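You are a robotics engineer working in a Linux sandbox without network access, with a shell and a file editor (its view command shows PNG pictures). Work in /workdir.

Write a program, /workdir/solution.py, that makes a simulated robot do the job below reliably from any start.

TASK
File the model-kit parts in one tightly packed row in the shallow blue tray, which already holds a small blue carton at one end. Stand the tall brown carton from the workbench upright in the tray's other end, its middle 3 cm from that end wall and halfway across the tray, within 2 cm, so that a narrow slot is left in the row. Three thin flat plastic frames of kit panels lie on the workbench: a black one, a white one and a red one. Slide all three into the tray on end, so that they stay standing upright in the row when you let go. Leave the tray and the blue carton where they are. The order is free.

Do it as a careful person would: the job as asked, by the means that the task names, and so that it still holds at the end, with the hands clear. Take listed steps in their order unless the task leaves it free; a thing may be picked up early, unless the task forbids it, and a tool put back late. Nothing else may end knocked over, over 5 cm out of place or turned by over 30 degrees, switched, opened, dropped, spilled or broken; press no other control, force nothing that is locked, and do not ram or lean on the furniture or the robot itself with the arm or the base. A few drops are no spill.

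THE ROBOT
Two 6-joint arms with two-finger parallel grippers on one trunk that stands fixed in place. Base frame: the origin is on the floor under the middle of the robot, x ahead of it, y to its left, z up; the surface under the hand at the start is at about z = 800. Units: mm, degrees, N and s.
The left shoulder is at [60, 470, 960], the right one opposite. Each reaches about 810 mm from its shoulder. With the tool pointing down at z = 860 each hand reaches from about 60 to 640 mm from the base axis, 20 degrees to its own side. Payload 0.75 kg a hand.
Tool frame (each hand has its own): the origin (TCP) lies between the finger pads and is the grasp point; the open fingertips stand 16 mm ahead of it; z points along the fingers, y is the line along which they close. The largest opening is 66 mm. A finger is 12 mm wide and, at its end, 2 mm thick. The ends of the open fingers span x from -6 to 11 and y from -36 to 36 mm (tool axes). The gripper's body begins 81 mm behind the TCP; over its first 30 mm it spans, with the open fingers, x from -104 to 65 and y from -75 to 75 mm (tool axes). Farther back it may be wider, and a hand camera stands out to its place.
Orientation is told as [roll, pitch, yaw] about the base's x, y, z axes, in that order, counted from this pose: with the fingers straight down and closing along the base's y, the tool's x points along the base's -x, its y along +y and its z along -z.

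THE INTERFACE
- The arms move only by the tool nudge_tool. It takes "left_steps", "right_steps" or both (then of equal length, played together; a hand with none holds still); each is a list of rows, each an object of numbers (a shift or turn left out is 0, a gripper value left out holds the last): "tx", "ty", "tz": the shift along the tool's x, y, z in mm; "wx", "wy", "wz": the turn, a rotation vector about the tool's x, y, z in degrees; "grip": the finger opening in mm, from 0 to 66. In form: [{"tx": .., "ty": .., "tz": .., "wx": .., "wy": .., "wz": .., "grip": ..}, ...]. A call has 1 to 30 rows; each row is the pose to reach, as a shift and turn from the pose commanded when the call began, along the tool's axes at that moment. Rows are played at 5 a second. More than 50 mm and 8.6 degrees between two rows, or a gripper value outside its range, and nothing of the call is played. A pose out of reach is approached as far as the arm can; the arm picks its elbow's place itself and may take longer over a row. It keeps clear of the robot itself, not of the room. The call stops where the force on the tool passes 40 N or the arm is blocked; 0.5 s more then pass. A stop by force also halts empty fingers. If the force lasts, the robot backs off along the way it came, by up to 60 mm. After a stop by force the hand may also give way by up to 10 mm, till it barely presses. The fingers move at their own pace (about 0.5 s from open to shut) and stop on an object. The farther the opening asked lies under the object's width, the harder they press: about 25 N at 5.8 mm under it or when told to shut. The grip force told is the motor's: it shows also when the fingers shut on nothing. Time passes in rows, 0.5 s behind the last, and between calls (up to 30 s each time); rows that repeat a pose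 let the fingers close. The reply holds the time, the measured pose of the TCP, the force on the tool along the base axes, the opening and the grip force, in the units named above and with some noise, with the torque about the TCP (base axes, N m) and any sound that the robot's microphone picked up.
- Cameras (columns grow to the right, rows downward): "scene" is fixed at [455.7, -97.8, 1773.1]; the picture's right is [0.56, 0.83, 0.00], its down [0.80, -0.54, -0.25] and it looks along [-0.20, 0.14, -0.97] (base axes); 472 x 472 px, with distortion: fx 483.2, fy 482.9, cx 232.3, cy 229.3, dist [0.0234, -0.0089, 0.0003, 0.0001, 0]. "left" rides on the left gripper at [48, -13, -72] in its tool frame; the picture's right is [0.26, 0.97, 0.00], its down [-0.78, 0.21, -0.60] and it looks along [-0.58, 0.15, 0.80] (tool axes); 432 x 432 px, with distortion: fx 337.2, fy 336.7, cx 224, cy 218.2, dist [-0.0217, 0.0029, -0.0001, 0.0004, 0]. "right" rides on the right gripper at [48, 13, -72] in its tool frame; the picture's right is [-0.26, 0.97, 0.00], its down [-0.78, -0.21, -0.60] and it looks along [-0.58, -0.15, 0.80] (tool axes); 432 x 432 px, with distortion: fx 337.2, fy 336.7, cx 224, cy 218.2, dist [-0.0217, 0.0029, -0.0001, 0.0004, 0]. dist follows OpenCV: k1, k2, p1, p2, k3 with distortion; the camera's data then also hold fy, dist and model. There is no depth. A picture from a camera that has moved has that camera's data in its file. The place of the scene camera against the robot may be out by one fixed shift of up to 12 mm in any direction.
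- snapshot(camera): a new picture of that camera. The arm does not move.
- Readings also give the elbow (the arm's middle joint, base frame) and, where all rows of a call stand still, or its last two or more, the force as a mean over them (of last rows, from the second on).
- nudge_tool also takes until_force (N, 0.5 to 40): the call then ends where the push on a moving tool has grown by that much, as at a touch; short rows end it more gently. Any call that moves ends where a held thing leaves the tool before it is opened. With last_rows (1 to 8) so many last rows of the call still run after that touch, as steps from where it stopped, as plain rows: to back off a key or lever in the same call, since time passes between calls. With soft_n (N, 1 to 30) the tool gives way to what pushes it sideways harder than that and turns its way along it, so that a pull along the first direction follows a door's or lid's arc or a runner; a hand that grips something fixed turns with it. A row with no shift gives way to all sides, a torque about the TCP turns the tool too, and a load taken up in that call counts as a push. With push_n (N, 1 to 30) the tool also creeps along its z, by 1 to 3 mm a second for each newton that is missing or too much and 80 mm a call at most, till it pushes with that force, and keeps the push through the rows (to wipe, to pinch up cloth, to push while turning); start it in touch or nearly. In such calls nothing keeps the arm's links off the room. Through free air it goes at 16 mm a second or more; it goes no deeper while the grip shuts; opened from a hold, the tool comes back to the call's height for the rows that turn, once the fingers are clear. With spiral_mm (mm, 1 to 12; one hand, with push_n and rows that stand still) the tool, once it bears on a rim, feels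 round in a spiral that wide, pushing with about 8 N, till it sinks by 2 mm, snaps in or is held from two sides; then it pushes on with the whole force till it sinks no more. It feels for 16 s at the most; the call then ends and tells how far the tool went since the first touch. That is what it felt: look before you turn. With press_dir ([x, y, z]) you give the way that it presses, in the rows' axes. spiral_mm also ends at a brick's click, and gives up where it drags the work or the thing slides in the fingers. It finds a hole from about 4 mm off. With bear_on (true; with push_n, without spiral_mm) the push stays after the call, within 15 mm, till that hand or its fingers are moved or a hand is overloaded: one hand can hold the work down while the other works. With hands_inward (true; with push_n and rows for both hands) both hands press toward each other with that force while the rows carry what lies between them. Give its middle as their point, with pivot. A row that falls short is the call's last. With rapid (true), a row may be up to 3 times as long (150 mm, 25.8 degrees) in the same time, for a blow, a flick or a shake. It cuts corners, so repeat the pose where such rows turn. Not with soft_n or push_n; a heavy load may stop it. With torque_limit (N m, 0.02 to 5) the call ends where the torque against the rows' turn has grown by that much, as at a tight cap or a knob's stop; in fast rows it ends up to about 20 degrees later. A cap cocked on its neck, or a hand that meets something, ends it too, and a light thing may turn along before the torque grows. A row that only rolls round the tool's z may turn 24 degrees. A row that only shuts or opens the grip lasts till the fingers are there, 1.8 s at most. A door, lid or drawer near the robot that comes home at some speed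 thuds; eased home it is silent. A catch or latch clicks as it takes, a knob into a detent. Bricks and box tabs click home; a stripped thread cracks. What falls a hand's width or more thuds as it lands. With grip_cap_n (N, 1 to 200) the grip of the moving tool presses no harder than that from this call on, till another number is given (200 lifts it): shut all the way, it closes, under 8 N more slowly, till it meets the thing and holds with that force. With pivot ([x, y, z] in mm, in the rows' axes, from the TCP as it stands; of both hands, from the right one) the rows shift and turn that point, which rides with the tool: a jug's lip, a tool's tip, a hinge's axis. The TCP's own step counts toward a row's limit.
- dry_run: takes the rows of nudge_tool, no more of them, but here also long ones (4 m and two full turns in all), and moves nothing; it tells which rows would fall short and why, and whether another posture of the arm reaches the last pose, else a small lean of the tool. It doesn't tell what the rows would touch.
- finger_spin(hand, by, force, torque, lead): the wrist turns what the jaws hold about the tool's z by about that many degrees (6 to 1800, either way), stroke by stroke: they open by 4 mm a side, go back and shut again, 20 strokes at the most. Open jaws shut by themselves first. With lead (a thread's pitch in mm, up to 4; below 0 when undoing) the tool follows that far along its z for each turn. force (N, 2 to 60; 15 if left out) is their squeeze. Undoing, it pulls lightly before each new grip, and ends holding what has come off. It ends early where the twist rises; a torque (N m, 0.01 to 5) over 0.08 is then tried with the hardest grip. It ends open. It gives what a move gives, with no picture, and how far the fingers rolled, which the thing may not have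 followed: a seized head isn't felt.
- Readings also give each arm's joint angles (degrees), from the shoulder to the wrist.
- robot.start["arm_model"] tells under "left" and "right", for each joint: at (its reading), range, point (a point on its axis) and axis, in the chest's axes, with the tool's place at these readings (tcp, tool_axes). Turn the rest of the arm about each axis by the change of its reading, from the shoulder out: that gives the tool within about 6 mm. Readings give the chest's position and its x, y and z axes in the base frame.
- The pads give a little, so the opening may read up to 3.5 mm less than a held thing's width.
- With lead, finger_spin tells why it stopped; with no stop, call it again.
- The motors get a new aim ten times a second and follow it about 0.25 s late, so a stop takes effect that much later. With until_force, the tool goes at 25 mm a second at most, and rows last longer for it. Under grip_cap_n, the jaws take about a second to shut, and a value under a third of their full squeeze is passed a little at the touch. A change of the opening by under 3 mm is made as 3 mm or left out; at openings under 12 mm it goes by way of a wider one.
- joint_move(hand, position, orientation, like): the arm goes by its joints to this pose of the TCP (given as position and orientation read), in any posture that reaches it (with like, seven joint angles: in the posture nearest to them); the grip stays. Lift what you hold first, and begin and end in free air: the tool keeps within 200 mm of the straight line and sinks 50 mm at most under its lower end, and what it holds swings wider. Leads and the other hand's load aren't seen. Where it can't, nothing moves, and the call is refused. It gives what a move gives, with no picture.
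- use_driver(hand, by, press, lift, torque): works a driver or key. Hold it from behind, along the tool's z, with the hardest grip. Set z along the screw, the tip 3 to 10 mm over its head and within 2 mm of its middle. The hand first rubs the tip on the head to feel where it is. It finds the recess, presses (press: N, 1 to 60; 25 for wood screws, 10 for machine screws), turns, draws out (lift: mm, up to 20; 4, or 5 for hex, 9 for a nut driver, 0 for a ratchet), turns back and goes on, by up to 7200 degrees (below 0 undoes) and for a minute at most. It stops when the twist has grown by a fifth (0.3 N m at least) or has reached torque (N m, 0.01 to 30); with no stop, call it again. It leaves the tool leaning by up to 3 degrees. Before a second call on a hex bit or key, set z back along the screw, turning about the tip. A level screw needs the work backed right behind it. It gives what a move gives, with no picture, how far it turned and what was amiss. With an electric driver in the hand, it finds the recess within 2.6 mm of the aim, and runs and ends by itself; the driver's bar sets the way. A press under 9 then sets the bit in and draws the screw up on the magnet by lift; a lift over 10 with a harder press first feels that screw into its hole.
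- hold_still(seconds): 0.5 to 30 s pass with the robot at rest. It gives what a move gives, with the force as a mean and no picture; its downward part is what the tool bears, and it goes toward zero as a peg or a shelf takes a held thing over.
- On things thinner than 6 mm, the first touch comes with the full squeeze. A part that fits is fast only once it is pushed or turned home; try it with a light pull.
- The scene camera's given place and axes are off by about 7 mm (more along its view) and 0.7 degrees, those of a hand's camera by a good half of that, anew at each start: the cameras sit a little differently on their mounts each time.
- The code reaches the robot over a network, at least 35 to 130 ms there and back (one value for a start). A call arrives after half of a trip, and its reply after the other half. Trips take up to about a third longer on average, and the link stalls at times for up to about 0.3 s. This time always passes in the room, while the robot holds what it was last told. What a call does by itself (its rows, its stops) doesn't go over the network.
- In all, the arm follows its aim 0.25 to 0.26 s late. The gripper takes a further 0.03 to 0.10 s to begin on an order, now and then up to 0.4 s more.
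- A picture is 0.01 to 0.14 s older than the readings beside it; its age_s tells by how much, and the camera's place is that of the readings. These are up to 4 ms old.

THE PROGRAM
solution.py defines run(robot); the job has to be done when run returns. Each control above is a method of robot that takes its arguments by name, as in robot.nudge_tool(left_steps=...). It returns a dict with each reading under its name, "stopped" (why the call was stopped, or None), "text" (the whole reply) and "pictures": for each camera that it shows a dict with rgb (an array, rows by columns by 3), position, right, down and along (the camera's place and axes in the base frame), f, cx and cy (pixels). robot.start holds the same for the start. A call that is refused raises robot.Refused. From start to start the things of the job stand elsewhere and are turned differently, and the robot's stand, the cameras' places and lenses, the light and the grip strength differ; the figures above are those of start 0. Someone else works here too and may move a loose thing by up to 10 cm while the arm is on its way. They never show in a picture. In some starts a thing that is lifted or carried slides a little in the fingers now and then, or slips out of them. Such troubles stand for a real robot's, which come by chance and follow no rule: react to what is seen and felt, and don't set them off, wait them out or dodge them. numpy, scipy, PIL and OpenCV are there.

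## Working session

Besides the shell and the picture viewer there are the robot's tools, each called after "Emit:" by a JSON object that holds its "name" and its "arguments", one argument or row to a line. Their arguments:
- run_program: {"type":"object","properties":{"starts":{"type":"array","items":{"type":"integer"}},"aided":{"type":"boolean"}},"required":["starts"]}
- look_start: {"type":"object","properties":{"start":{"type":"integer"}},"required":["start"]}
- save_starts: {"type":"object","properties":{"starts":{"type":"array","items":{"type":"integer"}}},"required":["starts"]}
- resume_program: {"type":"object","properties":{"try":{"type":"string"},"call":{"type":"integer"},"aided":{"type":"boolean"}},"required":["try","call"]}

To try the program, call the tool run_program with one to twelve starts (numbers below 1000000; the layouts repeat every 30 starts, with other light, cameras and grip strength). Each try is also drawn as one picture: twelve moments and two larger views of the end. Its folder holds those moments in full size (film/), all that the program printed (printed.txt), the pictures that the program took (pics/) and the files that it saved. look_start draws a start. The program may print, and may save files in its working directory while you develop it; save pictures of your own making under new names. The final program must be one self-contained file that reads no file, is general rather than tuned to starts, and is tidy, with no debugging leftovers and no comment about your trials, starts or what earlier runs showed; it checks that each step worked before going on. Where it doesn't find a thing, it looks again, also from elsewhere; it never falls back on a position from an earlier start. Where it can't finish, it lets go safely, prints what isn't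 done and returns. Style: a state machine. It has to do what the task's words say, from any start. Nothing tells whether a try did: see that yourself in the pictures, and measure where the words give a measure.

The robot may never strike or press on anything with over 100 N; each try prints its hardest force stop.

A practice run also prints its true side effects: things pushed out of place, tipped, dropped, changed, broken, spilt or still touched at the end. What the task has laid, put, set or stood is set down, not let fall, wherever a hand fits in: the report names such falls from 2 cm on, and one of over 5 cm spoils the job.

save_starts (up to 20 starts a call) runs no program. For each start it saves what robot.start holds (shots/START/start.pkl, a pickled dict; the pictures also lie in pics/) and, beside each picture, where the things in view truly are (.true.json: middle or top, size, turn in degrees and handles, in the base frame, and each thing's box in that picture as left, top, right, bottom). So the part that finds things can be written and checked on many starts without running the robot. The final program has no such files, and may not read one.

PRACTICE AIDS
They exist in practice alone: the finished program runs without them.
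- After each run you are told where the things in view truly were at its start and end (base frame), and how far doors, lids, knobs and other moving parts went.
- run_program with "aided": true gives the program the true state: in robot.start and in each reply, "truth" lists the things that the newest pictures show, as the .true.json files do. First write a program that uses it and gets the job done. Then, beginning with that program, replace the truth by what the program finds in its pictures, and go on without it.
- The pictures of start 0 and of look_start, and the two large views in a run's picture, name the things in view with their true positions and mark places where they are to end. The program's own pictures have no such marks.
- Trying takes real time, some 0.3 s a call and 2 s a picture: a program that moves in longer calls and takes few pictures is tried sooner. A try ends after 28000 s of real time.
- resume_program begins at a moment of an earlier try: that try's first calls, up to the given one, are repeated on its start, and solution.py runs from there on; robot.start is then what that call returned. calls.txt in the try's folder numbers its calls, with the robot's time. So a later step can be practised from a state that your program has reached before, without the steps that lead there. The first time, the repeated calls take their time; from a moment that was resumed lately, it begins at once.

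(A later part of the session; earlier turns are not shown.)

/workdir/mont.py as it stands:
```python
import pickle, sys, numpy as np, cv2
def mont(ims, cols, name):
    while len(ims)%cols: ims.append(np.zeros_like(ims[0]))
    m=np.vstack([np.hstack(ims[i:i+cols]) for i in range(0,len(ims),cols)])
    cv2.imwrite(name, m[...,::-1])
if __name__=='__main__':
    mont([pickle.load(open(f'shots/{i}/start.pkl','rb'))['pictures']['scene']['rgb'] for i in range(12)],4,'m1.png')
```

View /workdir/m1.png

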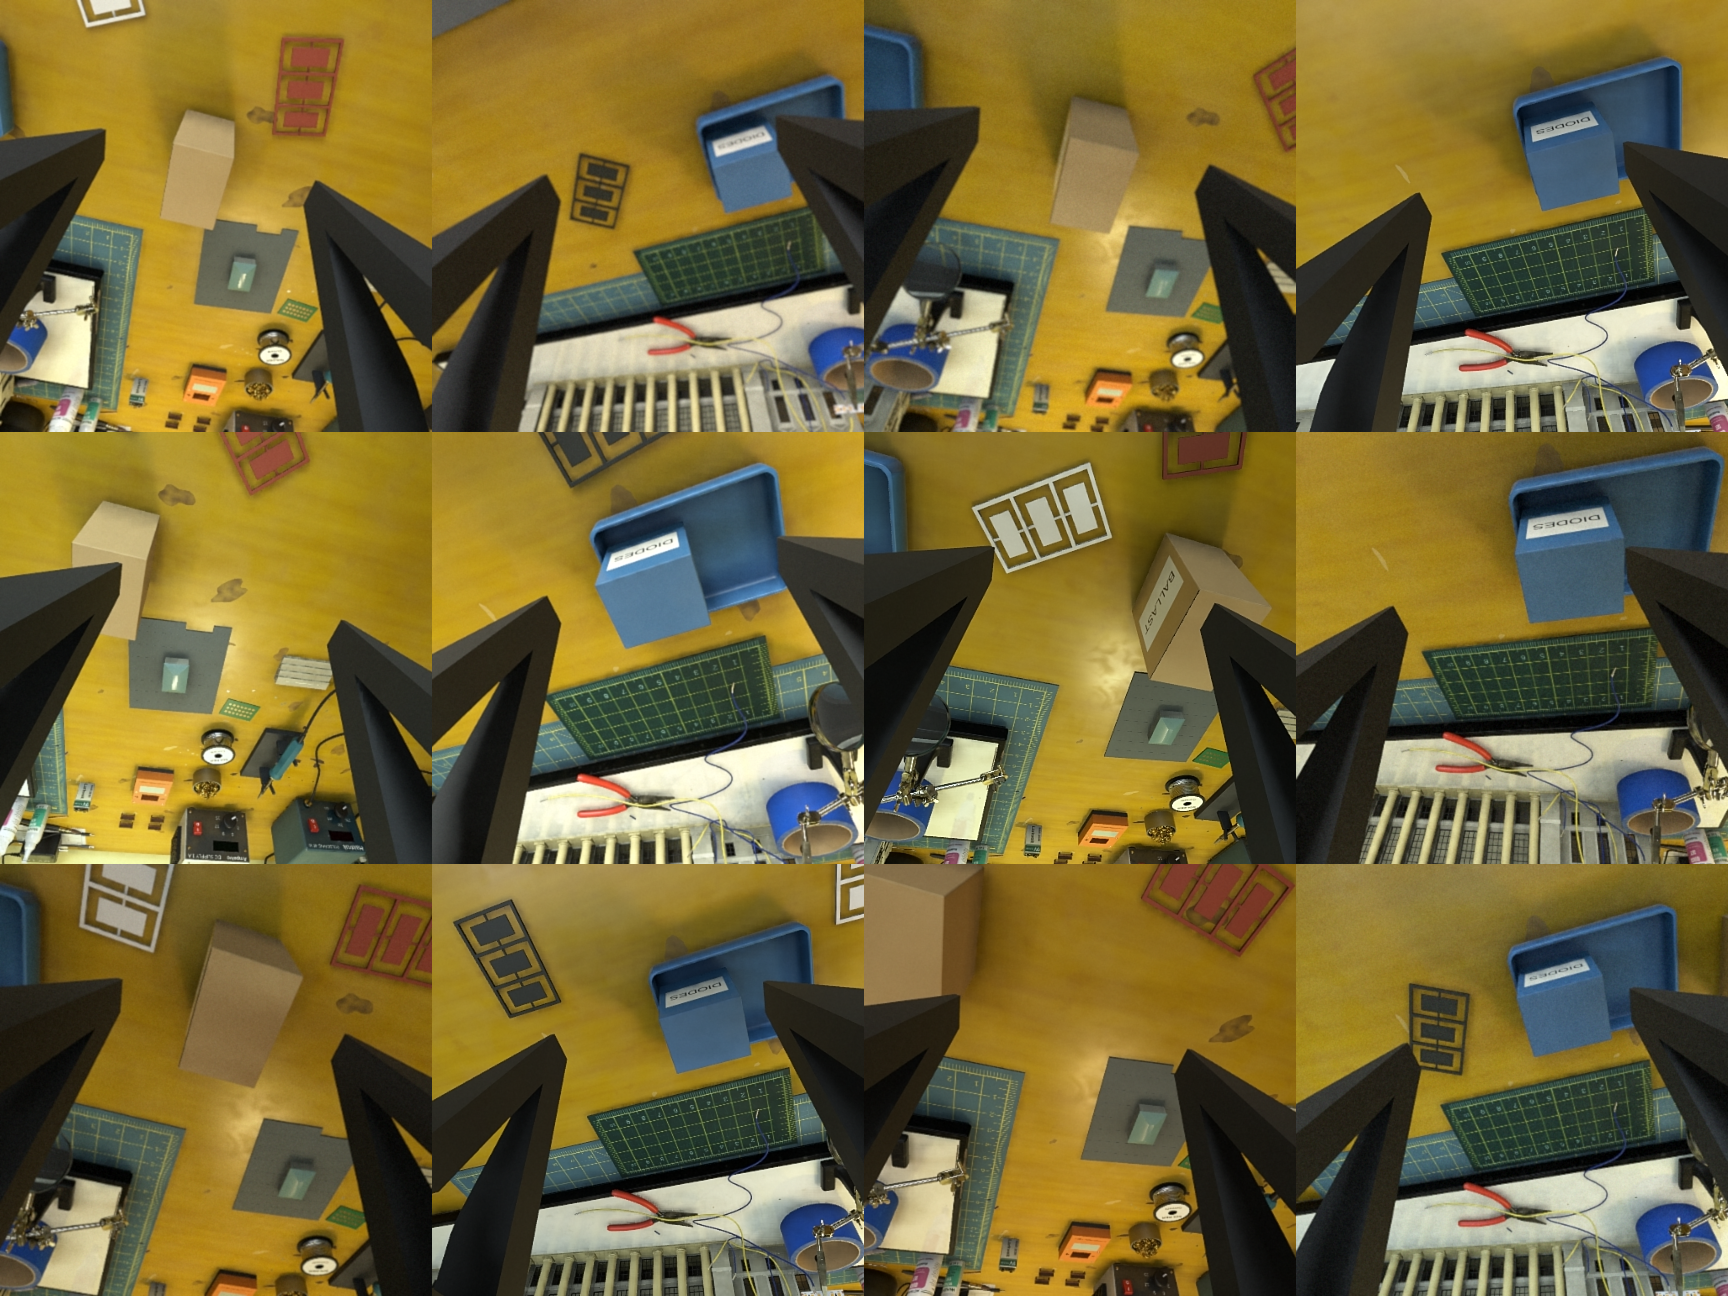

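```bash
mkdir -p /workdir/src && cd /workdir && cat > src/base0.py <<'E'
import numpy as np, cv2, pickle
from scipy.spatial.transform import Rotation as Rot
R_DOWN = np.diag([-1.0, 1.0, -1.0])
def pose(R, p):
    T = np.eye(4); T[:3,:3] = R; T[:3,3] = p; return T
def inv(T): return pose(T[:3,:3].T, -T[:3,:3].T @ T[:3,3])
def rot(v): return Rot.from_rotvec(np.asarray(v,float), degrees=True).as_matrix()
def rotvec(R): return Rot.from_matrix(R).as_rotvec(degrees=True)
def read_pose(r, h):
    return pose(Rot.from_euler('xyz', r[h+'_orientation'], degrees=True).as_matrix() @ R_DOWN, r[h+'_position'])
def tool_R(heading, tilt):
    return rot([0,0,heading]) @ rot([0,-tilt,0]) @ R_DOWN
class Log:
    def __init__(s, robot):
        s.robot=robot; s.start=robot.start; s.Refused=robot.Refused; s.log=[('start',{},robot.start,'')]; s.last=robot.start; s.tag=''
    def __getattr__(s, n):
        f=getattr(s.robot,n)
        def g(**k):
            r=f(**k); s.log.append((n,k,r,s.tag))
            if 'left_position' in r: s.last=r
            return r
        return g
    def save(s): pickle.dump(s.log,open('log.pkl','wb'))
def row(D, **k):
    w=rotvec(D[:3,:3]); t=D[:3,3]
    return dict(tx=float(t[0]),ty=float(t[1]),tz=float(t[2]),wx=float(w[0]),wy=float(w[1]),wz=float(w[2]),**k)
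def move(rb,h,T,step=30,ang=7,**k):
    D=inv(read_pose(rb.last,h))@T
    w=rotvec(D[:3,:3]); n=int(max(1,np.ceil(np.linalg.norm(D[:3,3])/step),np.ceil(np.linalg.norm(w)/ang)))
    rows=[row(pose(rot(w*i/n),D[:3,3]*i/n)) for i in range(1,n+1)]
    r=rb.nudge_tool(**{h+'_steps':rows},**k)
    M=read_pose(r,h)
    print(h,'t',r['time'],'err',np.round(M[:3,3]-T[:3,3],1),np.round(rotvec(M[:3,:3]@T[:3,:3].T),1),'F',r[h+'_force'],r['stopped'],list(r['pictures']))
    return r
E
cat > src/exp1.py <<'E'
def run(robot):
    rb=Log(robot)
    try:
        print([a for a in dir(robot) if not a.startswith('_')])
        h='left'
        for g in (55,30,0,66):
            r=rb.nudge_tool(left_steps=[dict(grip=g)],right_steps=[dict(grip=g)])
            print(r['text'] if g==55 else r['left_finger_gap'], list(r['pictures']))
            r=rb.snapshot(camera='left'); rb.snapshot(camera='right')
            if g==55: print(r['text'], list(r))
        c=np.array([274,143,803.]); hd=24
        d=np.array([np.cos(np.radians(hd)),np.sin(np.radians(hd)),0])
        for tilt,z,back in ((0,120,0),(-30,70,0),(0,60,30),(20,50,50),(35,50,60),(35,25,50)):
            T=pose(tool_R(hd,tilt),c-d*back+[0,0,z])
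            for i in range(3): move(rb,h,T)
            rb.tag=f'view {tilt} {z}'
            rb.snapshot(camera=h)
        rb.snapshot(camera='scene')
        for ax in ('tx','ty','tz'):
            for s in (-1,-1,-1,-1,-1,-1,1,1,1,1,1,1):
                P=read_pose(rb.last,h)
                r=rb.nudge_tool(left_steps=[{ax:s}])
                D=inv(P)@read_pose(r,h)
                print(ax,s,np.round(D[:3,3],1),np.round(rotvec(D[:3,:3]),1),r['left_joint angles'],r['left_force'])
                rb.tag=f'step {ax} {s}'
                rb.snapshot(camera=h)
    finally:
        rb.save()
E
cat src/base0.py src/exp1.py > solution.py
```

```text
(no output)
```

Emit:
{"name": "run_program", "arguments": {
  "starts": [0],
  "aided": true
}}

```text
start 0: the program ran to its end; ended at 51 s after 109 calls; force stops 0; side effects: none; picture: runs/003_start0/film.png
truly, at the start (base frame, mm): box of model ballast middle [413.0, 262.0, 845.0], turned 0.0 degrees; sprue of kit panels middle [405.0, -192.0, 801.0], turned 55.0 degrees; helping-hands stand middle [650.0, 86.0, 851.0], turned -91.0 degrees; sprue of kit panels middle [274.0, 143.0, 801.0], turned -66.0 degrees; sprue of kit panels middle [328.0, 344.0, 801.0], turned -77.0 degrees; box of model diodes middle [400.0, -30.0, 839.0], turned -90.0 degrees; parts tray middle [400.0, 0.0, 812.0], turned -90.0 degrees; notched model roof middle [570.0, 350.0, 810.0], turned -84.0 degrees; small craft mat middle [554.0, -72.0, 803.0], turned -90.0 degrees; magnifier middle [569.0, 85.0, 856.0], turned to -0.2 degrees (shut -5.0, open 95.0); spare clamp pin middle [629.0, 169.0, 851.0], turned to -0.0 degrees (shut -50.0, open 50.0); spare-clamp wing nut middle [639.0, 169.0, 863.0], turned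 to -0.0 degrees (shut -180.0, open 90.0); clip wing nut middle [647.0, 37.0, 895.0], turned to 0.0 degrees (shut -180.0, open 90.0); stand cross bar middle [650.0, 97.0, 876.0], turned to -0.0 degrees (shut -60.0, open 60.0); model entrance steps middle [530.0, 510.0, 806.0], turned -86.0 degrees; clip arm middle [664.0, 26.0, 921.0], turned to -0.0 degrees (shut -60.0, open 60.0)
truly, at the end (base frame, mm): box of model ballast middle [413.0, 262.0, 845.0], turned 0.0 degrees; sprue of kit panels middle [405.0, -192.0, 801.0], turned 55.0 degrees; helping-hands stand middle [650.0, 86.0, 851.0], turned -91.0 degrees; sprue of kit panels middle [274.0, 143.0, 801.0], turned -66.0 degrees; sprue of kit panels middle [328.0, 344.0, 801.0], turned -77.0 degrees; parts tray middle [400.0, 0.0, 812.0], turned -90.0 degrees; box of model diodes middle [400.0, -30.0, 839.0], turned -90.0 degrees; magnifier middle [569.0, 85.0, 856.0], turned to -0.2 degrees (shut -5.0, open 95.0); small craft mat middle [554.0, -72.0, 803.0], turned -90.0 degrees; spare clamp pin middle [629.0, 169.0, 851.0], turned to -0.0 degrees (shut -50.0, open 50.0); notched model roof middle [570.0, 350.0, 810.0], turned -84.0 degrees; clip wing nut middle [647.0, 37.0, 895.0], turned to 0.0 degrees (shut -180.0, open 90.0); clip arm middle [664.0, 26.0, 921.0], turned to -0.0 degrees (shut -60.0, open 60.0); wired light strip middle [676.0, 18.0, 947.0], turned -97.0 degrees; spare-clamp wing nut middle [639.0, 169.0, 863.0], turned to -0.0 degrees (shut -180.0, open 90.0); yellow strip lead middle [665.0, -101.0, 881.0]
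truly, parts that move: magnifier turns from -5 (shut) to 95 (open) degrees: -0.2 at the start, -0.2 to -0.2 on the way, -0.2 at the end; spare clamp pin turns from -50 (shut) to 50 (open) degrees: -0 at the start, -0 to -0 on the way, -0 at the end; spare-clamp wing nut turns from -180 (shut) to 90 (open) degrees: -0 at the start, -0 to -0 on the way, -0 at the end; clip wing nut turns from -180 (shut) to 90 (open) degrees: 0 at the start, 0 to 0 on the way, 0 at the end; stand cross bar turns from -60 (shut) to 60 (open) degrees: -0 at the start, -0 to -0 on the way, -0 at the end; clip arm turns from -60 (shut) to 60 (open) degrees: -0 at the start, -0 to -0 on the way, -0 at the end; bar wing nut turns from -180 (shut) to 90 (open) degrees: -0 at the start, -0 to -0 on the way, -0 at the end; crocodile clip turns from 0 (shut) to 26 (open) degrees: -0.1 at the start, -0.1 to -0.1 on the way, -0.1 at the end
 -0.1] [80.4, 26.4, 0.0, 108.9, -39.1, 61.5, 128.6] [1.6, -2.8, 0.2]
tx 1 [ 0.9 -0.  -0.7] [ 0.1  0.  -0.2] [80.6, 26.4, 0.0, 108.9, -39.1, 61.5, 128.8] [1.8, -5.5, 2.7]
ty -1 [ 0.1 -0.1 -0.1] [0. 0. 0.] [80.6, 26.4, 0.0, 108.9, -39.1, 61.5, 128.9] [0.5, 4.9, 2.6]
ty -1 [0. 0. 0.] [0. 0. 0.] [80.6, 26.4, 0.0, 108.9, -39.1, 61.5, 128.9] [-1.3, 12.6, 2.4]
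ty -1 [ 0.2 -0.4  0.1] [0. 0. 0.] [80.6, 26.5, 0.0, 108.8, -39.1, 61.5, 128.8] [-2.1, 14.0, 2.4]
ty -1 [0. 0. 0.] [0. 0. 0.] [80.6, 26.5, 0.0, 108.8, -39.1, 61.5, 128.8] [-2.5, 14.0, 2.3]
ty -1 [-0.2 -0.9 -0.5] [-0.  -0.1  0.1] [80.6, 26.6, 0.0, 108.6, -39.1, 61.6, 128.7] [-1.1, 13.5, 1.4]
ty -1 [ 0.2 -1.8 -0.2] [ 0.2 -0.   0.1] [80.6, 26.7, 0.0, 108.2, -39.1, 61.7, 128.5] [-2.8, 14.9, 1.6]
ty 1 [ 0.1 -0.   0.1] [0. 0. 0.] [80.6, 26.8, 0.0, 108.2, -39.1, 61.7, 128.5] [-2.2, 11.8, 2.5]
ty 1 [0. 0. 0.] [0. 0. 0.] [80.6, 26.8, 0.0, 108.2, -39.1, 61.7, 128.5] [-0.7, 2.9, 1.9]
ty 1 [0. 0. 0.] [0. 0. 0.] [80.6, 26.8, 0.0, 108.2, -39.1, 61.7, 128.5] [1.0, -1.1, 1.2]
ty 1 [0.  0.9 0.1] [-0.1  0.   0. ] [80.6, 26.8, 0.0, 108.3, -39.1, 61.7, 128.5] [0.7, -6.8, 0.2]
ty 1 [0.2 1.  1. ] [-0.2  0.  -0. ] [80.6, 26.8, 0.0, 108.5, -39.1, 61.7, 128.7] [1.6, -7.5, 1.0]
ty 1 [0.1 0.5 0.3] [ 0.  -0.1 -0. ] [80.6, 26.8, 0.0, 108.5, -39.1, 61.7, 128.7] [1.1, -6.9, 1.7]
tz -1 [0.4 1.1 0.1] [-0.1  0.   0. ] [80.6, 26.8, 0.0, 108.7, -39.1, 61.7, 128.9] [1.3, -6.2, 0.2]
tz -1 [0. 0. 0.] [0. 0. 0.] [80.6, 26.8, 0.0, 108.7, -39.1, 61.7, 128.9] [2.2, -6.2, -1.0]
tz -1 [ 0.7  0.2 -0.6] [ 0.1 -0.   0.1] [80.8, 26.8, 0.0, 108.7, -39.0, 61.7, 128.9] [2.5, -5.7, -2.8]
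tz -1 [ 0.4  0.7 -0.2] [-0.2 -0.1 -0. ] [80.9, 26.8, 0.0, 108.7, -38.9, 61.9, 128.9] [1.7, -1.2, -3.1]
tz -1 [ 0.3  0.4 -0.3] [-0.  -0.   0.1] [81.0, 26.8, 0.0, 108.7, -38.9, 62.0, 128.9] [2.7, -5.5, -5.0]
tz -1 [ 0.4  0.3 -0.3] [-0.1 -0.   0. ] [81.0, 26.8, 0.0, 108.7, -38.8, 62.2, 128.8] [1.0, -1.4, -3.6]
tz 1 [ 0.1  0.  -0.1] [ 0.1 -0.   0.1] [81.1, 26.8, 0.0, 108.7, -38.8, 62.2, 128.8] [1.9, -6.5, -2.8]
tz 1 [0. 0. 0.] [0. 0. 0.] [81.1, 26.8, 0.0, 108.7, -38.8, 62.2, 128.8] [0.8, -2.2, -2.4]
tz 1 [0. 0. 0.] [0. 0. 0.] [81.1, 26.8, 0.0, 108.7, -38.8, 62.2, 128.8] [-0.1, -7.0, -0.2]
tz 1 [ 0.2 -0.2  0.2] [0. 0. 0.] [81.1, 26.8, 0.0, 108.8, -38.8, 62.0, 128.8] [0.6, -10.1, -0.3]
tz 1 [ 0.1 -0.2 -0.2] [0.2 0.1 0.1] [81.1, 26.8, 0.0, 108.8, -38.9, 61.9, 128.8] [-0.1, -8.4, 0.6]
tz 1 [-0.4 -0.6  0.4] [ 0.   0.  -0.1] [81.0, 26.8, 0.0, 108.8, -39.0, 61.8, 128.8] [0.4, -8.3, 0.0]
```

```bash
cd /workdir && ls runs/003_start0 runs/003_start0/pics | head -30; head -85 runs/003_start0/printed.txt | cut -c1-250; head -5 runs/003_start0/calls.txt; df -h /workdir | tail -1
```

```text
runs/003_start0:
calls.txt
film
film.png
log.pkl
pics
printed.txt
solution.py

runs/003_start0/pics:
000_left.json
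000_left.png
000_right.json
000_right.png
000_scene.json
000_scene.png
002_left.json
002_left.png
003_right.json
003_right.png
005_left.json
005_left.png
006_right.json
006_right.png
008_left.json
008_left.png
009_right.json
009_right.png
011_left.json
011_left.png
['Refused', 'start']
time: 0.9
left_position: [322.0, 266.7, 1059.2]
left_orientation: [0.4, 0.6, 0.0]
left_force: [3.0, -1.3, 2.2]
left_mean force: [1.92, -1.34, 2.12]
left_torque: [0.08, 0.19, -0.02]
left_finger_gap: 55.0
left_finger_force: 0.0
left_joint angles: [37.7, -4.8, 0.0, 95.8, 0.1, 89.8, 37.6]
left_elbow: [86.9, 449.2, 1263.9]
right_position: [282.2, -67.6, 1056.1]
right_orientation: [-0.5, 0.3, -0.1]
right_force: [6.1, 11.0, 7.3]
right_mean force: [4.24, 7.7, 5.89]
right_torque: [-0.34, 0.31, 0.04]
right_finger_gap: 55.0
right_finger_force: 0.0
right_joint angles: [61.1, 21.2, 0.0, 61.6, 0.0, 97.8, 61.1]
right_elbow: [139.0, -326.1, 1218.0]
left joints allow a turn about the tool's z of: [210.0, -130.0]
right joints allow a turn about the tool's z of: [110.0, -230.0]
chest position: [-0.1, -0.0, 959.9]
chest axes: [[1.0, 0.0, 0.0], [0.0, 1.0, 0.0], [0.0, 0.0, 1.0]] []
taken ['stopped', 'text', 'taken', 'truth', 'pictures']
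29.9 []
0.0 []
65.8 []
left t 6.3 err [2.1 1.2 4.9] [-0.2 -0.4 -0.2] F [-0.2, 3.2, 4.3] None []
left t 7.1 err [ 0.4 -1.  -1.5] [ 0.2 -0.2  0.3] F [-2.0, 5.4, 2.2] None []
left t 7.8 err [-0.1 -1.3 -1.6] [ 0.1 -0.1  0. ] F [3.3, -4.7, 3.8] None []
left t 9.4 err [-3.2  1.7 -0.5] [ 0.2 -0.1 -0.2] F [-11.3, 9.0, 0.1] None []
left t 10.2 err [-1.2  0.4 -0.7] [-0.1  0.2 -0.2] F [-13.2, 9.1, 0.4] None []
left t 10.9 err [ 0.5 -0.2  0.6] [-0.2  0.4 -0.2] F [-12.4, 9.8, 0.5] None []
left t 12.5 err [ 2.9  0.5 -9. ] [0.8 1.1 0.6] F [8.6, -13.8, -2.5] None []
left t 13.3 err [ 0.5  0.7 -0.5] [ 0.3 -0.4 -0.1] F [8.2, -13.8, -1.7] None []
left t 14.0 err [-0.3  1.3  0.1] [ 0.3 -0.3  0. ] F [3.0, -2.6, -7.1] None []
left t 15.2 err [ 0.2 -4.9 13.4] [-2.3 -0.3 -0. ] F [1.8, -0.8, 2.9] None []
left t 16.0 err [ 1.5 -0.3  0. ] [ 0.  -0.5 -0.1] F [1.5, -1.4, 4.6] None []
left t 16.7 err [-0.1  0.8 -1.6] [ 0.5 -0.1  0.1] F [0.5, 3.5, 2.5] None []
left t 17.9 err [-0.9  2.8 -1.5] [0.1 0.8 0.2] F [-0.5, 14.9, 1.6] None []
left t 18.7 err [-0.5  0.5 -1.2] [ 0.5 -0.2 -0.4] F [-0.9, 14.2, 3.1] None []
left t 19.4 err [-0.8  0.6 -1.2] [ 0.3 -0.3  0. ] F [-0.9, 9.7, 0.2] None []
left t 20.2 err [-0.3 -4.7  5.5] [-0.6  0.  -0. ] F [-0.5, -4.4, 5.1] None []
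left t 21.0 err [ 0.6 -1.7 -0.8] [-0.3 -0.  -0.1] F [0.1, -3.4, 4.9] None []
left t 21.7 err [ 0.1  1.4 -2.7] [ 0.2  0.1 -0. ] F [0.7, -6.4, 2.1] None []
tx -1 [-0.   0.1  0. ] [0. 0. 0.] [80.7, 26.4, 0.0, 108.8, -39.1, 61.5, 128.9] [0.9, -5.8, 1.1]
tx -1 [-0.7  0.1  0.4] [-0.1  0.  -0.1] [80.6, 26.4, 0.0, 108.8, -39.1, 61.5, 128.9] [-0.8, -2.0, 1.0]
tx -1 [-0.5  0.1  0.3] [-0.  -0.   0.1] [80.5, 26.4, 0.0, 108.8, -39.1, 61.5, 128.7] [0.6, -2.8, 0.3]
tx -1 [0.1 0.  0.3] [ 0.1 -0.   0.1] [80.5, 26.4, 0.0, 108.9, -39.1, 61.5, 128.7] [0.4, -7.8, 0.2]
tx -1 [-0.6  0.2  0.2] [-0.1  0.   0. ] [80.4, 26.4, 0.0, 108.9, -39.1, 61.5, 128.6] [0.5, -6.1, -0.8]
tx -1 [-0.6 -0.   0.5] [-0.  -0.   0.1] [80.3, 26.4, 0.0, 108.9, -39.1, 61.5, 128.4] [0.6, -7.8, -1.5]
tx 1 [-0.1 -0.   0.1] [0. 0. 0.] [80.3, 26.4, 0.0, 108.9, -39.1, 61.5, 128.4] [0.1, -4.0, 0.0]
tx 1 [0. 0. 0.] [0. 0. 0.] [80.3, 26.4, 0.0, 108.9, -39.1, 61.5, 128.4] [0.8, -8.1, -1.5]
tx 1 [0. 0. 0.] [0. 0. 0.] [80.3, 26.4, 0.0, 108.9, -39.1, 61.5, 128.4] [1.7, -8.1, 1.1]
tx 1 [0. 0. 0.] [0. 0. 0.] [80.3, 26.4, 0.0, 108.9, -39.1, 61.5, 128.4] [1.6, -7.0, 0.1]
tx 1 [ 0.4  0.  -0.3] [ 0.   0.  -0.1] [80.4, 26.4, 0.0, 108.9, -39.1, 61.5, 128.6] [1.6, -2.8, 0.2]
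tx 1 [ 0.9 -0.  -0.7] [ 0.1  0.  -0.2] [80.6, 26.4, 0.0, 108.9, -39.1, 61.5, 128.8] [1.8, -5.5, 2.7]
ty -1 [ 0.1 -0.1 -0.1] [0. 0. 0.] [80.6, 26.4, 0.0, 108.9, -39.1, 61.5, 128.9] [0.5, 4.9, 2.6]
ty -1 [0. 0. 0.] [0. 0. 0.] [80.6, 26.4, 0.0, 108.9, -39.1, 61.5, 128.9] [-1.3, 12.6, 2.4]
ty -1 [ 0.2 -0.4  0.1] [0. 0. 0.] [80.6, 26.5, 0.0, 108.8, -39.1, 61.5, 128.8] [-2.1, 14.0, 2.4]
ty -1 [0. 0. 0.] [0. 0. 0.] [80.6, 26.5, 0.0, 108.8, -39.1, 61.5, 128.8] [-2.5, 14.0, 2.3]
ty -1 [-0.2 -0.9 -0.5] [-0.  -0.1  0.1] [80.6, 26.6, 0.0, 108.6, -39.1, 61.6, 128.7] [-1.1, 13.5, 1.4]
ty -1 [ 0.2 -1.8 -0.2] [ 0.2 -0.   0.1] [80.6, 26.7, 0.0, 108.2, -39.1, 61.7, 128.5] [-2.8, 14.9, 1.6]
ty 1 [ 0.1 -0.   0.1] [0. 0. 0.] [80.6, 26.8, 0.0, 108.2, -39.1, 61.7, 128.5] [-2.2, 11.8, 2.5]
ty 1 [0. 0. 0.] [0. 0. 0.] [80.6, 26.8, 0.0, 108.2, -39.1, 61.7, 128.5] [-0.7, 2.9, 1.9]
ty 1 [0. 0. 0.] [0. 0. 0.] [80.6, 26.8, 0.0, 108.2, -39.1, 61.7, 128.5] [1.0, -1.1, 1.2]
ty 1 [0.  0.9 0.1] [-0.1  0.   0. ] [80.6, 26.8, 0.0, 108.3, -39.1, 61.7, 128.5] [0.7, -6.8, 0.2]
ty 1 [0.2 1.  1. ] [-0.2  0.  -0. ] [80.6, 26.8, 0.0, 108.5, -39.1, 61.7, 128.7] [1.6, -7.5, 1.0]
ty 1 [0.1 0.5 0.3] [ 0.  -0.1 -0. ] [80.6, 26.8, 0.0, 108.5, -39.1, 61.7, 128.7] [1.1, -6.9, 1.7]
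tz -1 [0.4 1.1 0.1] [-0.1  0.   0. ] [80.6, 26.8, 0.0, 108.7, -39.1, 61.7, 128.9] [1.3, -6.2, 0.2]
tz -1 [0. 0. 0.] [0. 0. 0.] [80.6, 26.8, 0.0, 108.7, -39.1, 61.7, 128.9] [2.2, -6.2, -1.0]
tz -1 [ 0.7  0.2 -0.6] [ 0.1 -0.   0.1] [80.8, 26.8, 0.0, 108.7, -39.0, 61.7, 128.9] [2.5, -5.7, -2.8]
tz -1 [ 0.4  0.7 -0.2] [-0.2 -0.1 -0. ] [80.9, 26.8, 0.0, 108.7, -38.9, 61.9, 128.9] [1.7, -1.2, -3.1]
tz -1 [ 0.3  0.4 -0.3] [-0.  -0.   0.1] [81.0, 26.8, 0.0, 108.7, -38.9, 62.0, 128.9] [2.7, -5.5, -5.0]
tz -1 [ 0.4  0.3 -0.3] [-0.1 -0.   0. ] [81.0, 26.8, 0.0, 108.7, -38.8, 62.2, 128.8] [1.0, -1.4, -3.6]
tz 1 [ 0.1  0.  -0.1] [ 0.1 -0.   0.1] [81.1, 26.8, 0.0, 108.7, -38.8, 62.2, 128.8] [1.9, -6.5, -2.8]
tz 1 [0. 0. 0.] [0. 0. 0.] [81.1, 26.8, 0.0, 108.7, -38.8, 62.2, 128.8] [0.8, -2.2, -2.4]
tz 1 [0. 0. 0.] [0. 0. 0.] [81.1, 26.8, 0.0, 108.7, -38.8, 62.2, 128.8] [-0.1, -7.0, -0.2]
tz 1 [ 0.2 -0.2  0.2] [0. 0. 0.] [81.1, 26.8, 0.0, 108.8, -38.8, 62.0, 128.8] [0.6, -10.1, -0.3]
tz 1 [ 0.1 -0.2 -0.2] [0.2 0.1 0.1] [81.1, 26.8, 0.0, 108.8, -38.9, 61.9, 128.8] [-0.1, -8.4, 0.6]
tz 1 [-0.4 -0.6  0.4] [ 0.   0.  -0.1] [81.0, 26.8, 0.0, 108.8, -39.0, 61.8, 128.8] [0.4, -8.3, 0.0]
1 0.9 s nudge_tool
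2 1.0 s snapshot
3 1.0 s snapshot
4 2.0 s nudge_tool
5 2.0 s snapshot
/dev/vda        252G  1.5G   80G   2% /
```

View /workdir/runs/003_start0/film.png

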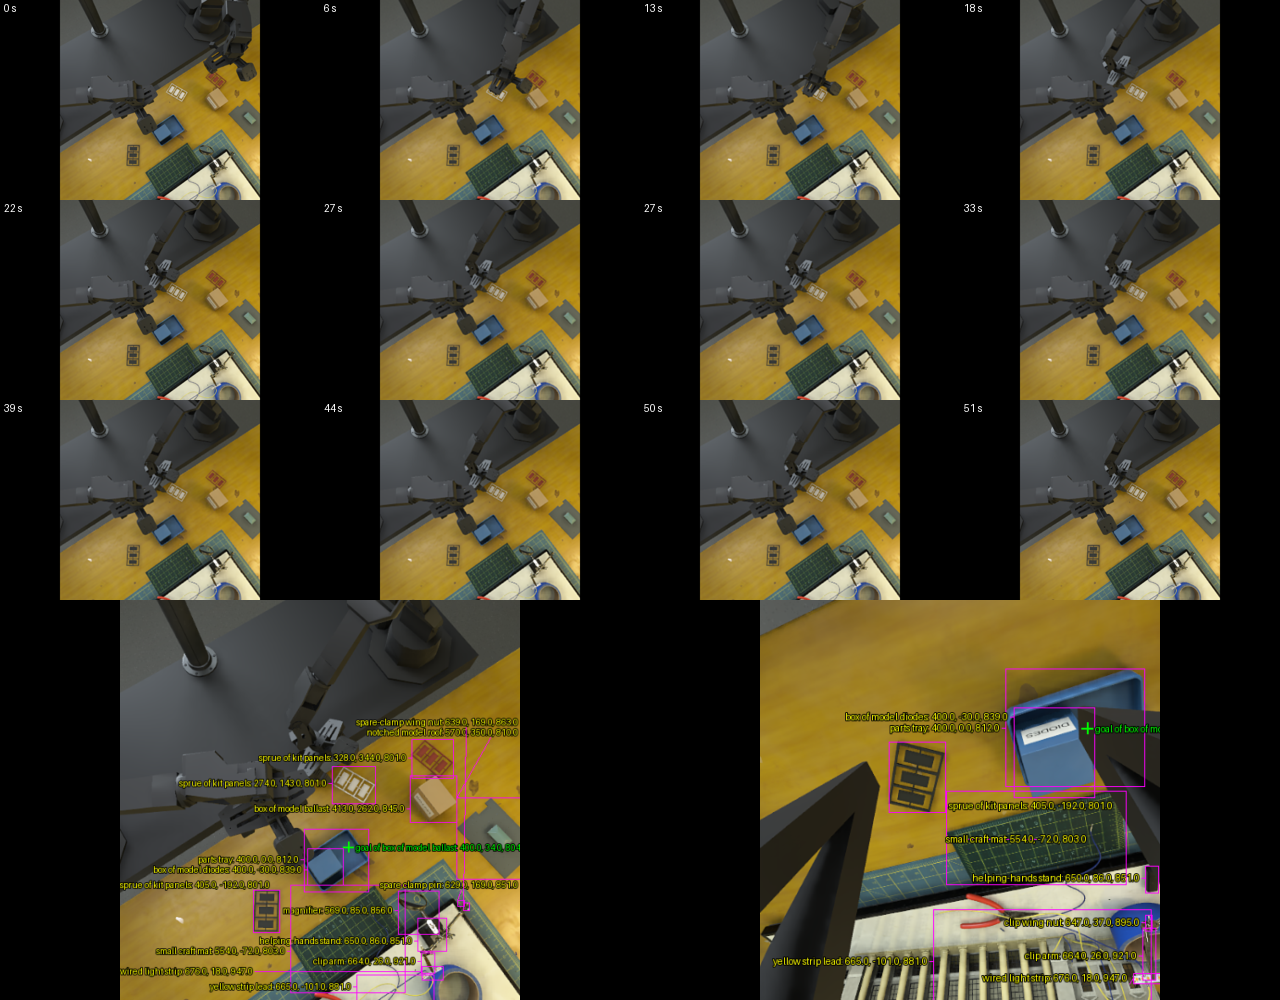

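```bash
cd /workdir
python3 -c "
from mont import *
L=pickle.load(open('runs/003_start0/log.pkl','rb'))
ims=[r['pictures']['left']['rgb'] for n,k,r,t in L if n=='snapshot' and k['camera']=='left'][:10]
ims+= [r['pictures']['right']['rgb'] for n,k,r,t in L if n=='snapshot' and k['camera']=='right'][1:3]
mont(ims,4,'m1.png')
"
```

```text
(no output)
```

View /workdir/m1.png

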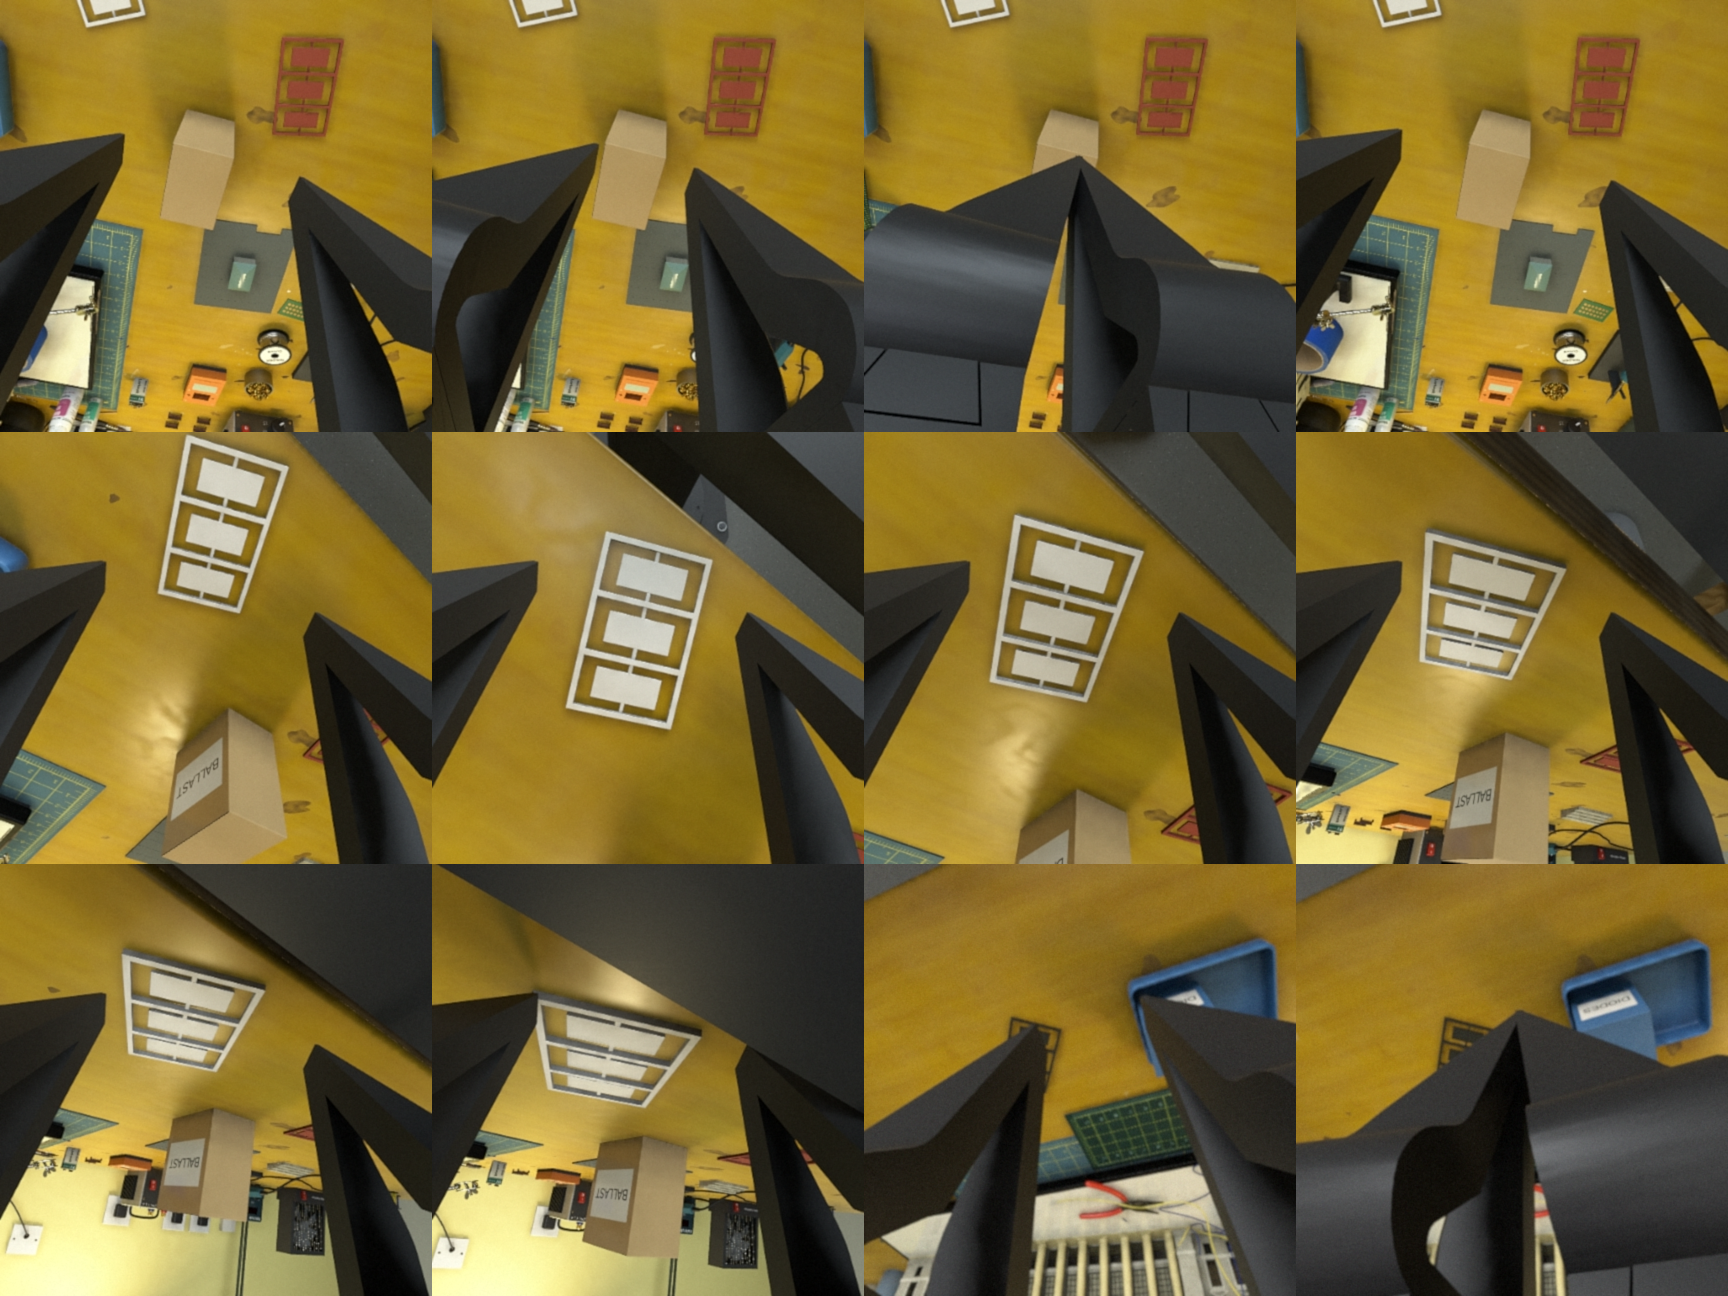

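```bash
cd /workdir && python3 -c "
from mont import *
L=pickle.load(open('runs/003_start0/log.pkl','rb'))
ims=[r['pictures']['left']['rgb'] for n,k,r,t in L if n=='snapshot' and k['camera']=='left'][:10]
def z(im,x,y,w,g=1):
    c=im[y:y+w,x:x+w].astype(float)/255
    return cv2.resize((c**g*255).astype(np.uint8),(600,600),interpolation=cv2.INTER_CUBIC)
mont([z(ims[3],50,110,75,.6),z(ims[3],285,165,75,.6),z(ims[5],100,90,220)],3,'m1.png')
"
```

```text
(no output)
```

View /workdir/m1.png

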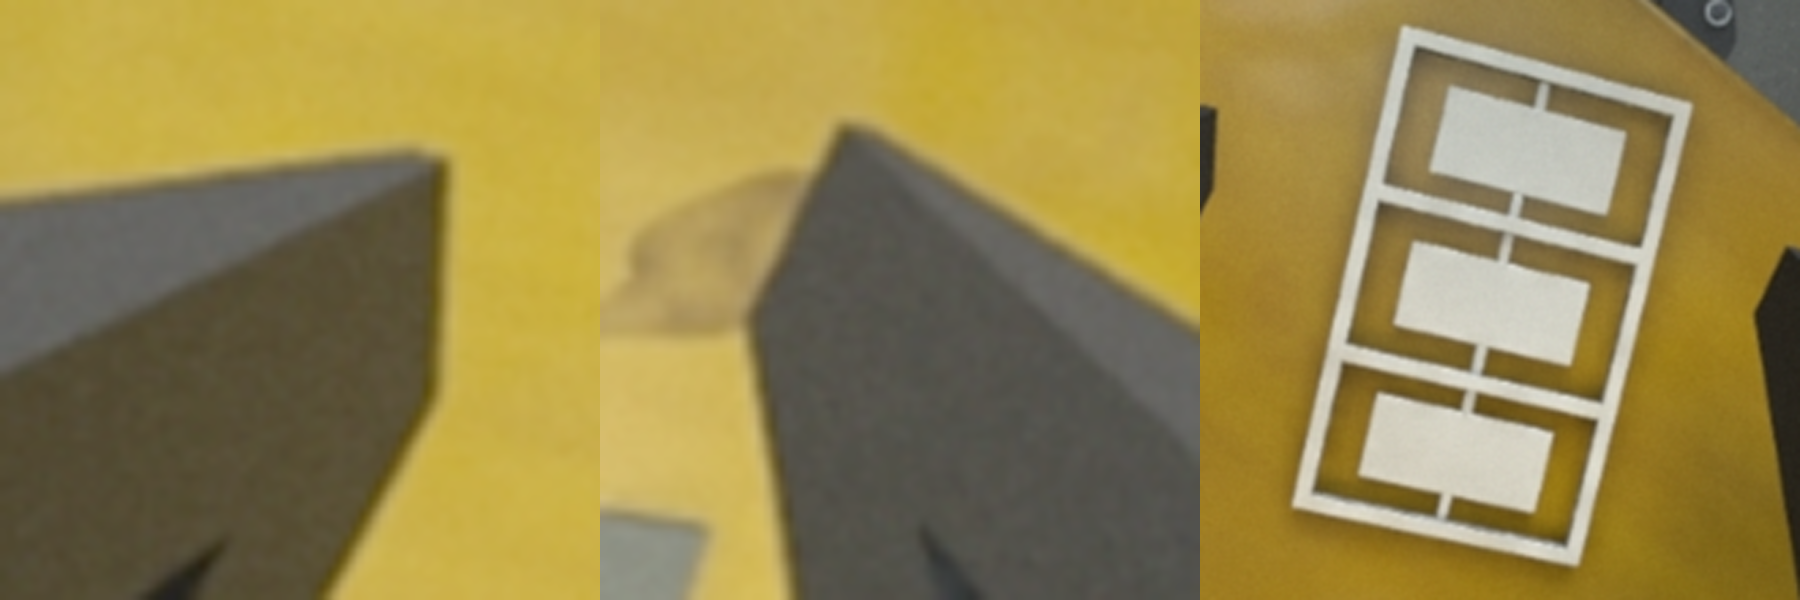

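```bash
cd /workdir && cat > fitfinger.py <<'E'
import sys; sys.path.insert(0,'src')
from base0 import *
from scipy.optimize import least_squares
from scipy.ndimage import map_coordinates
def und(p):
    K=np.array([[p['f'],0,p['cx']],[0,p['fy'],p['cy']],[0,0,1]])
    return cv2.undistort(p['rgb'],K,np.array(p['dist'])).astype(np.float32),K
def camT(p): return pose(np.array([p['right'],p['down'],p['along']]).T,p['position'])
data=[]
S=[pickle.load(open(f'shots/{i}/start.pkl','rb')) for i in range(40)]
M={}
for h in ('left','right'):
    M[h]=np.mean([inv(read_pose(s,h))@camT(s['pictures'][h]) for s in S],0); print(np.round(M[h],4))
for i,s in enumerate(S):
    for j,h in enumerate(('left','right')): data.append((2*i+j,h,66.,*und(s['pictures'][h])))
L=pickle.load(open('runs/003_start0/log.pkl','rb'))
for j,h in enumerate(('left','right')):
    ps=[r['pictures'][h] for n,k,r,t in L if n=='snapshot' and k['camera']==h]
    for p,g in zip(ps,(55,29.9)): data.append((j,h,g,*und(p)))
def segs(m,g):
    xa,xb,kb,ka,ko,t,ki=m
    out=[]
    for s in (-1,1):
        y=g/2
        out+=[(np.array([xa,s*y,16]),np.array([xb,s*y,16]),s),
              (np.array([xb,s*y,16]),np.array([xb-kb*30,s*(y+ki*30),-14]),s),
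              (np.array([xa+ka*18,s*(y+t+ko*18),-2]),np.array([xa,s*(y+t),16]),s)]
    return out
U=np.linspace(.15,.85,8)[:,None]
def proj(m,d,c):
    _,h,g,im,K=d
    T=M[h].copy(); T[:3,3]+=c[:3]; T[:3,:3]=rot(c[3:])@T[:3,:3]
    P=[];N=[]
    for a,b,s in segs(m,g):
        q=((a+(b-a)*U)-T[:3,3])@T[:3,:3]; q=(q/q[:,2:])@K.T; q=q[:,:2]
        t=q[-1]-q[0]; t/=np.linalg.norm(t)
        P.append(q); N.append(np.tile(s*np.array([-t[1],t[0]]),(len(q),1)))
    return np.vstack(P),np.vstack(N)
m=np.array([5,-5.5,.3,.3,.6,1.5,0]); C=np.zeros((80,6))
def prof(d,P,N,R):
    o=np.arange(-R,R+.01,.25); Q=P[:,None]+N[:,None]*o[None,:,None]
    v=map_coordinates(cv2.GaussianBlur(d[3]@np.float32([.3,.59,.11]),(0,0),.8),[Q[...,1],Q[...,0]],order=1,mode='nearest')
    g=v[:,6:]-v[:,:-6]; o=o[3:-3]
    if R>10: g=g/(v[:,:-6]+10)
    return P+N*o[g.argmax(1)][:,None]
for R in (30,12,5,3,3):
    obs=[]
    for d in data:
        P,N=proj(m,d,C[d[0]]); obs.append(prof(d,P,N,R))
    def res1(m,k,c):
        r=[]
        for d,o in zip(data,obs):
            if d[0]==k:
                P,N=proj(m,d,c); r.append(((o-P)*N).sum(1)/.5)
        return np.concatenate(r+[c[:3]/2.3,c[3:]/.25])
    for it in range(4):
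        H=np.zeros((487,487)); b=np.zeros(487); rs=[]
        for k in range(80):
            x=np.r_[m,C[k]]; f=lambda x:res1(x[:7],k,x[7:]); r=f(x)
            J=np.array([(f(x+1e-4*e)-r)/1e-4 for e in np.eye(13)]).T
            w=1/(1+(r/(R/2))**2); w[-6:]=1
            ix=np.r_[:7,7+6*k:13+6*k]; H[np.ix_(ix,ix)]+=J.T@(J*w[:,None]); b[ix]+=J.T@(w*r); rs.append(np.median(abs(r[:-6]))*.5)
        dx=-np.linalg.solve(H,b); m=m+dx[:7]; C+=dx[7:].reshape(80,6)
    print(R,np.round(m,3),np.round(np.percentile(rs,[50,90,100]),2),np.round(C.std(0),2),np.round(C[::2].mean(0),2),np.round(C[1::2].mean(0),2))
print(np.round(C[:6],2))
E
python3 fitfinger.py
cat > t1.py <<'E'
import sys; sys.path.insert(0,'src')
from base0 import *
L=pickle.load(open('runs/003_start0/log.pkl','rb'))
p=[r['pictures']['left'] for n,k,r,t in L if n=='snapshot' and k['camera']=='left'][5]
c=(np.float32([[204,25],[493,103],[377,566],[92,506]])+.5)*220/600-.5+[100,90]
H=cv2.getPerspectiveTransform(np.float32(c),np.float32([[50,50],[50,600],[950,600],[950,50]]))
w=cv2.warpPerspective(p['rgb'],H,(1000,650),flags=cv2.INTER_CUBIC)
b=w[...,2].astype(float)
def cr(v,c): 
    m=v>(v.max()+v.min())/2; return np.round((np.nonzero(np.diff(m))[0]+.5-c)/10,1)
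print(cr(b[200:280].mean(0),500)); print(cr(b[:,470:530].mean(1),325)); print(cr(b[:,170:230].mean(1),325));print(cr(b[:,385:405].mean(1),325))
E
python3 t1.py
```

```text
[[ 2.55800e-01 -7.75800e-01 -5.76800e-01  4.72454e+01]
 [ 9.66700e-01  2.05200e-01  1.52700e-01 -1.32434e+01]
 [-1.00000e-04 -5.96600e-01  8.02500e-01 -7.32579e+01]
 [ 0.00000e+00  0.00000e+00  0.00000e+00  1.00000e+00]]
[[-2.56200e-01 -7.75700e-01 -5.76800e-01  4.72830e+01]
 [ 9.66600e-01 -2.05700e-01 -1.52800e-01  1.30312e+01]
 [-1.00000e-04 -5.96700e-01  8.02500e-01 -7.24523e+01]
 [ 0.00000e+00  0.00000e+00  0.00000e+00  1.00000e+00]]
30 [ 6.01  -2.398  0.392  0.295  0.108  6.365  0.106] [0.49 1.29 3.69] [2.77 2.81 4.7  1.   1.07 0.93] [-0.    0.68  0.99 -0.01  0.42  0.05] [ 0.   -0.69 -0.33 -0.23 -0.03 -0.06]
12 [ 6.631 -2.708  0.368  0.203  0.436  2.763  0.102] [0.16 0.39 1.35] [3.04 2.57 4.24 0.27 0.17 0.79] [ 0.32  0.41  0.96 -0.1  -0.04 -0.07] [-0.32 -0.6  -0.87 -0.15  0.03 -0.01]
5 [ 6.712 -2.986  0.357  0.205  0.424  2.53   0.098] [0.11 0.23 1.18] [3.01 2.32 4.18 0.21 0.12 0.57] [ 0.27  0.46  0.51 -0.05  0.   -0.08] [-0.27 -0.46 -1.09 -0.08 -0.02  0.02]
3 [ 6.697 -3.001  0.357  0.205  0.421  2.629  0.098] [0.07 0.24 1.08] [3.   2.23 4.19 0.23 0.1  0.47] [ 0.26  0.49  0.5  -0.03  0.01 -0.07] [-0.26 -0.39 -1.08 -0.05 -0.03  0.04]
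3 [ 6.685 -2.995  0.359  0.205  0.419  2.692  0.099] [0.04 0.23 1.22] [3.01 2.24 4.18 0.24 0.1  0.44] [ 0.27  0.5   0.5  -0.03  0.01 -0.07] [-0.27 -0.39 -1.08 -0.06 -0.03  0.05]
[[ 4.88  3.97 -4.94 -0.03  0.14 -0.01]
 [-1.73 -2.43  1.24 -0.14 -0.09  0.26]
 [ 0.63 -1.09  5.78 -0.03  0.16  0.07]
 [-1.32 -3.65 -3.53  0.16  0.01  0.25]
 [-4.7   0.17  0.88 -0.14 -0.04  0.18]
 [ 7.84  0.99 -5.69 -0.22  0.12  0.26]]
[-45.2 -42.  -37.  -20.8 -16.8 -13.4  -8.2   8.   13.2  16.6  20.8  36.8
  41.6  45.2]
[-28.  -24.6 -17.4  16.8  24.4  27.6]
[-28.  -24.8 -17.4  16.8  24.4  27.6]
[-28.  -24.8  -1.2   0.8  24.4  27.6]
```

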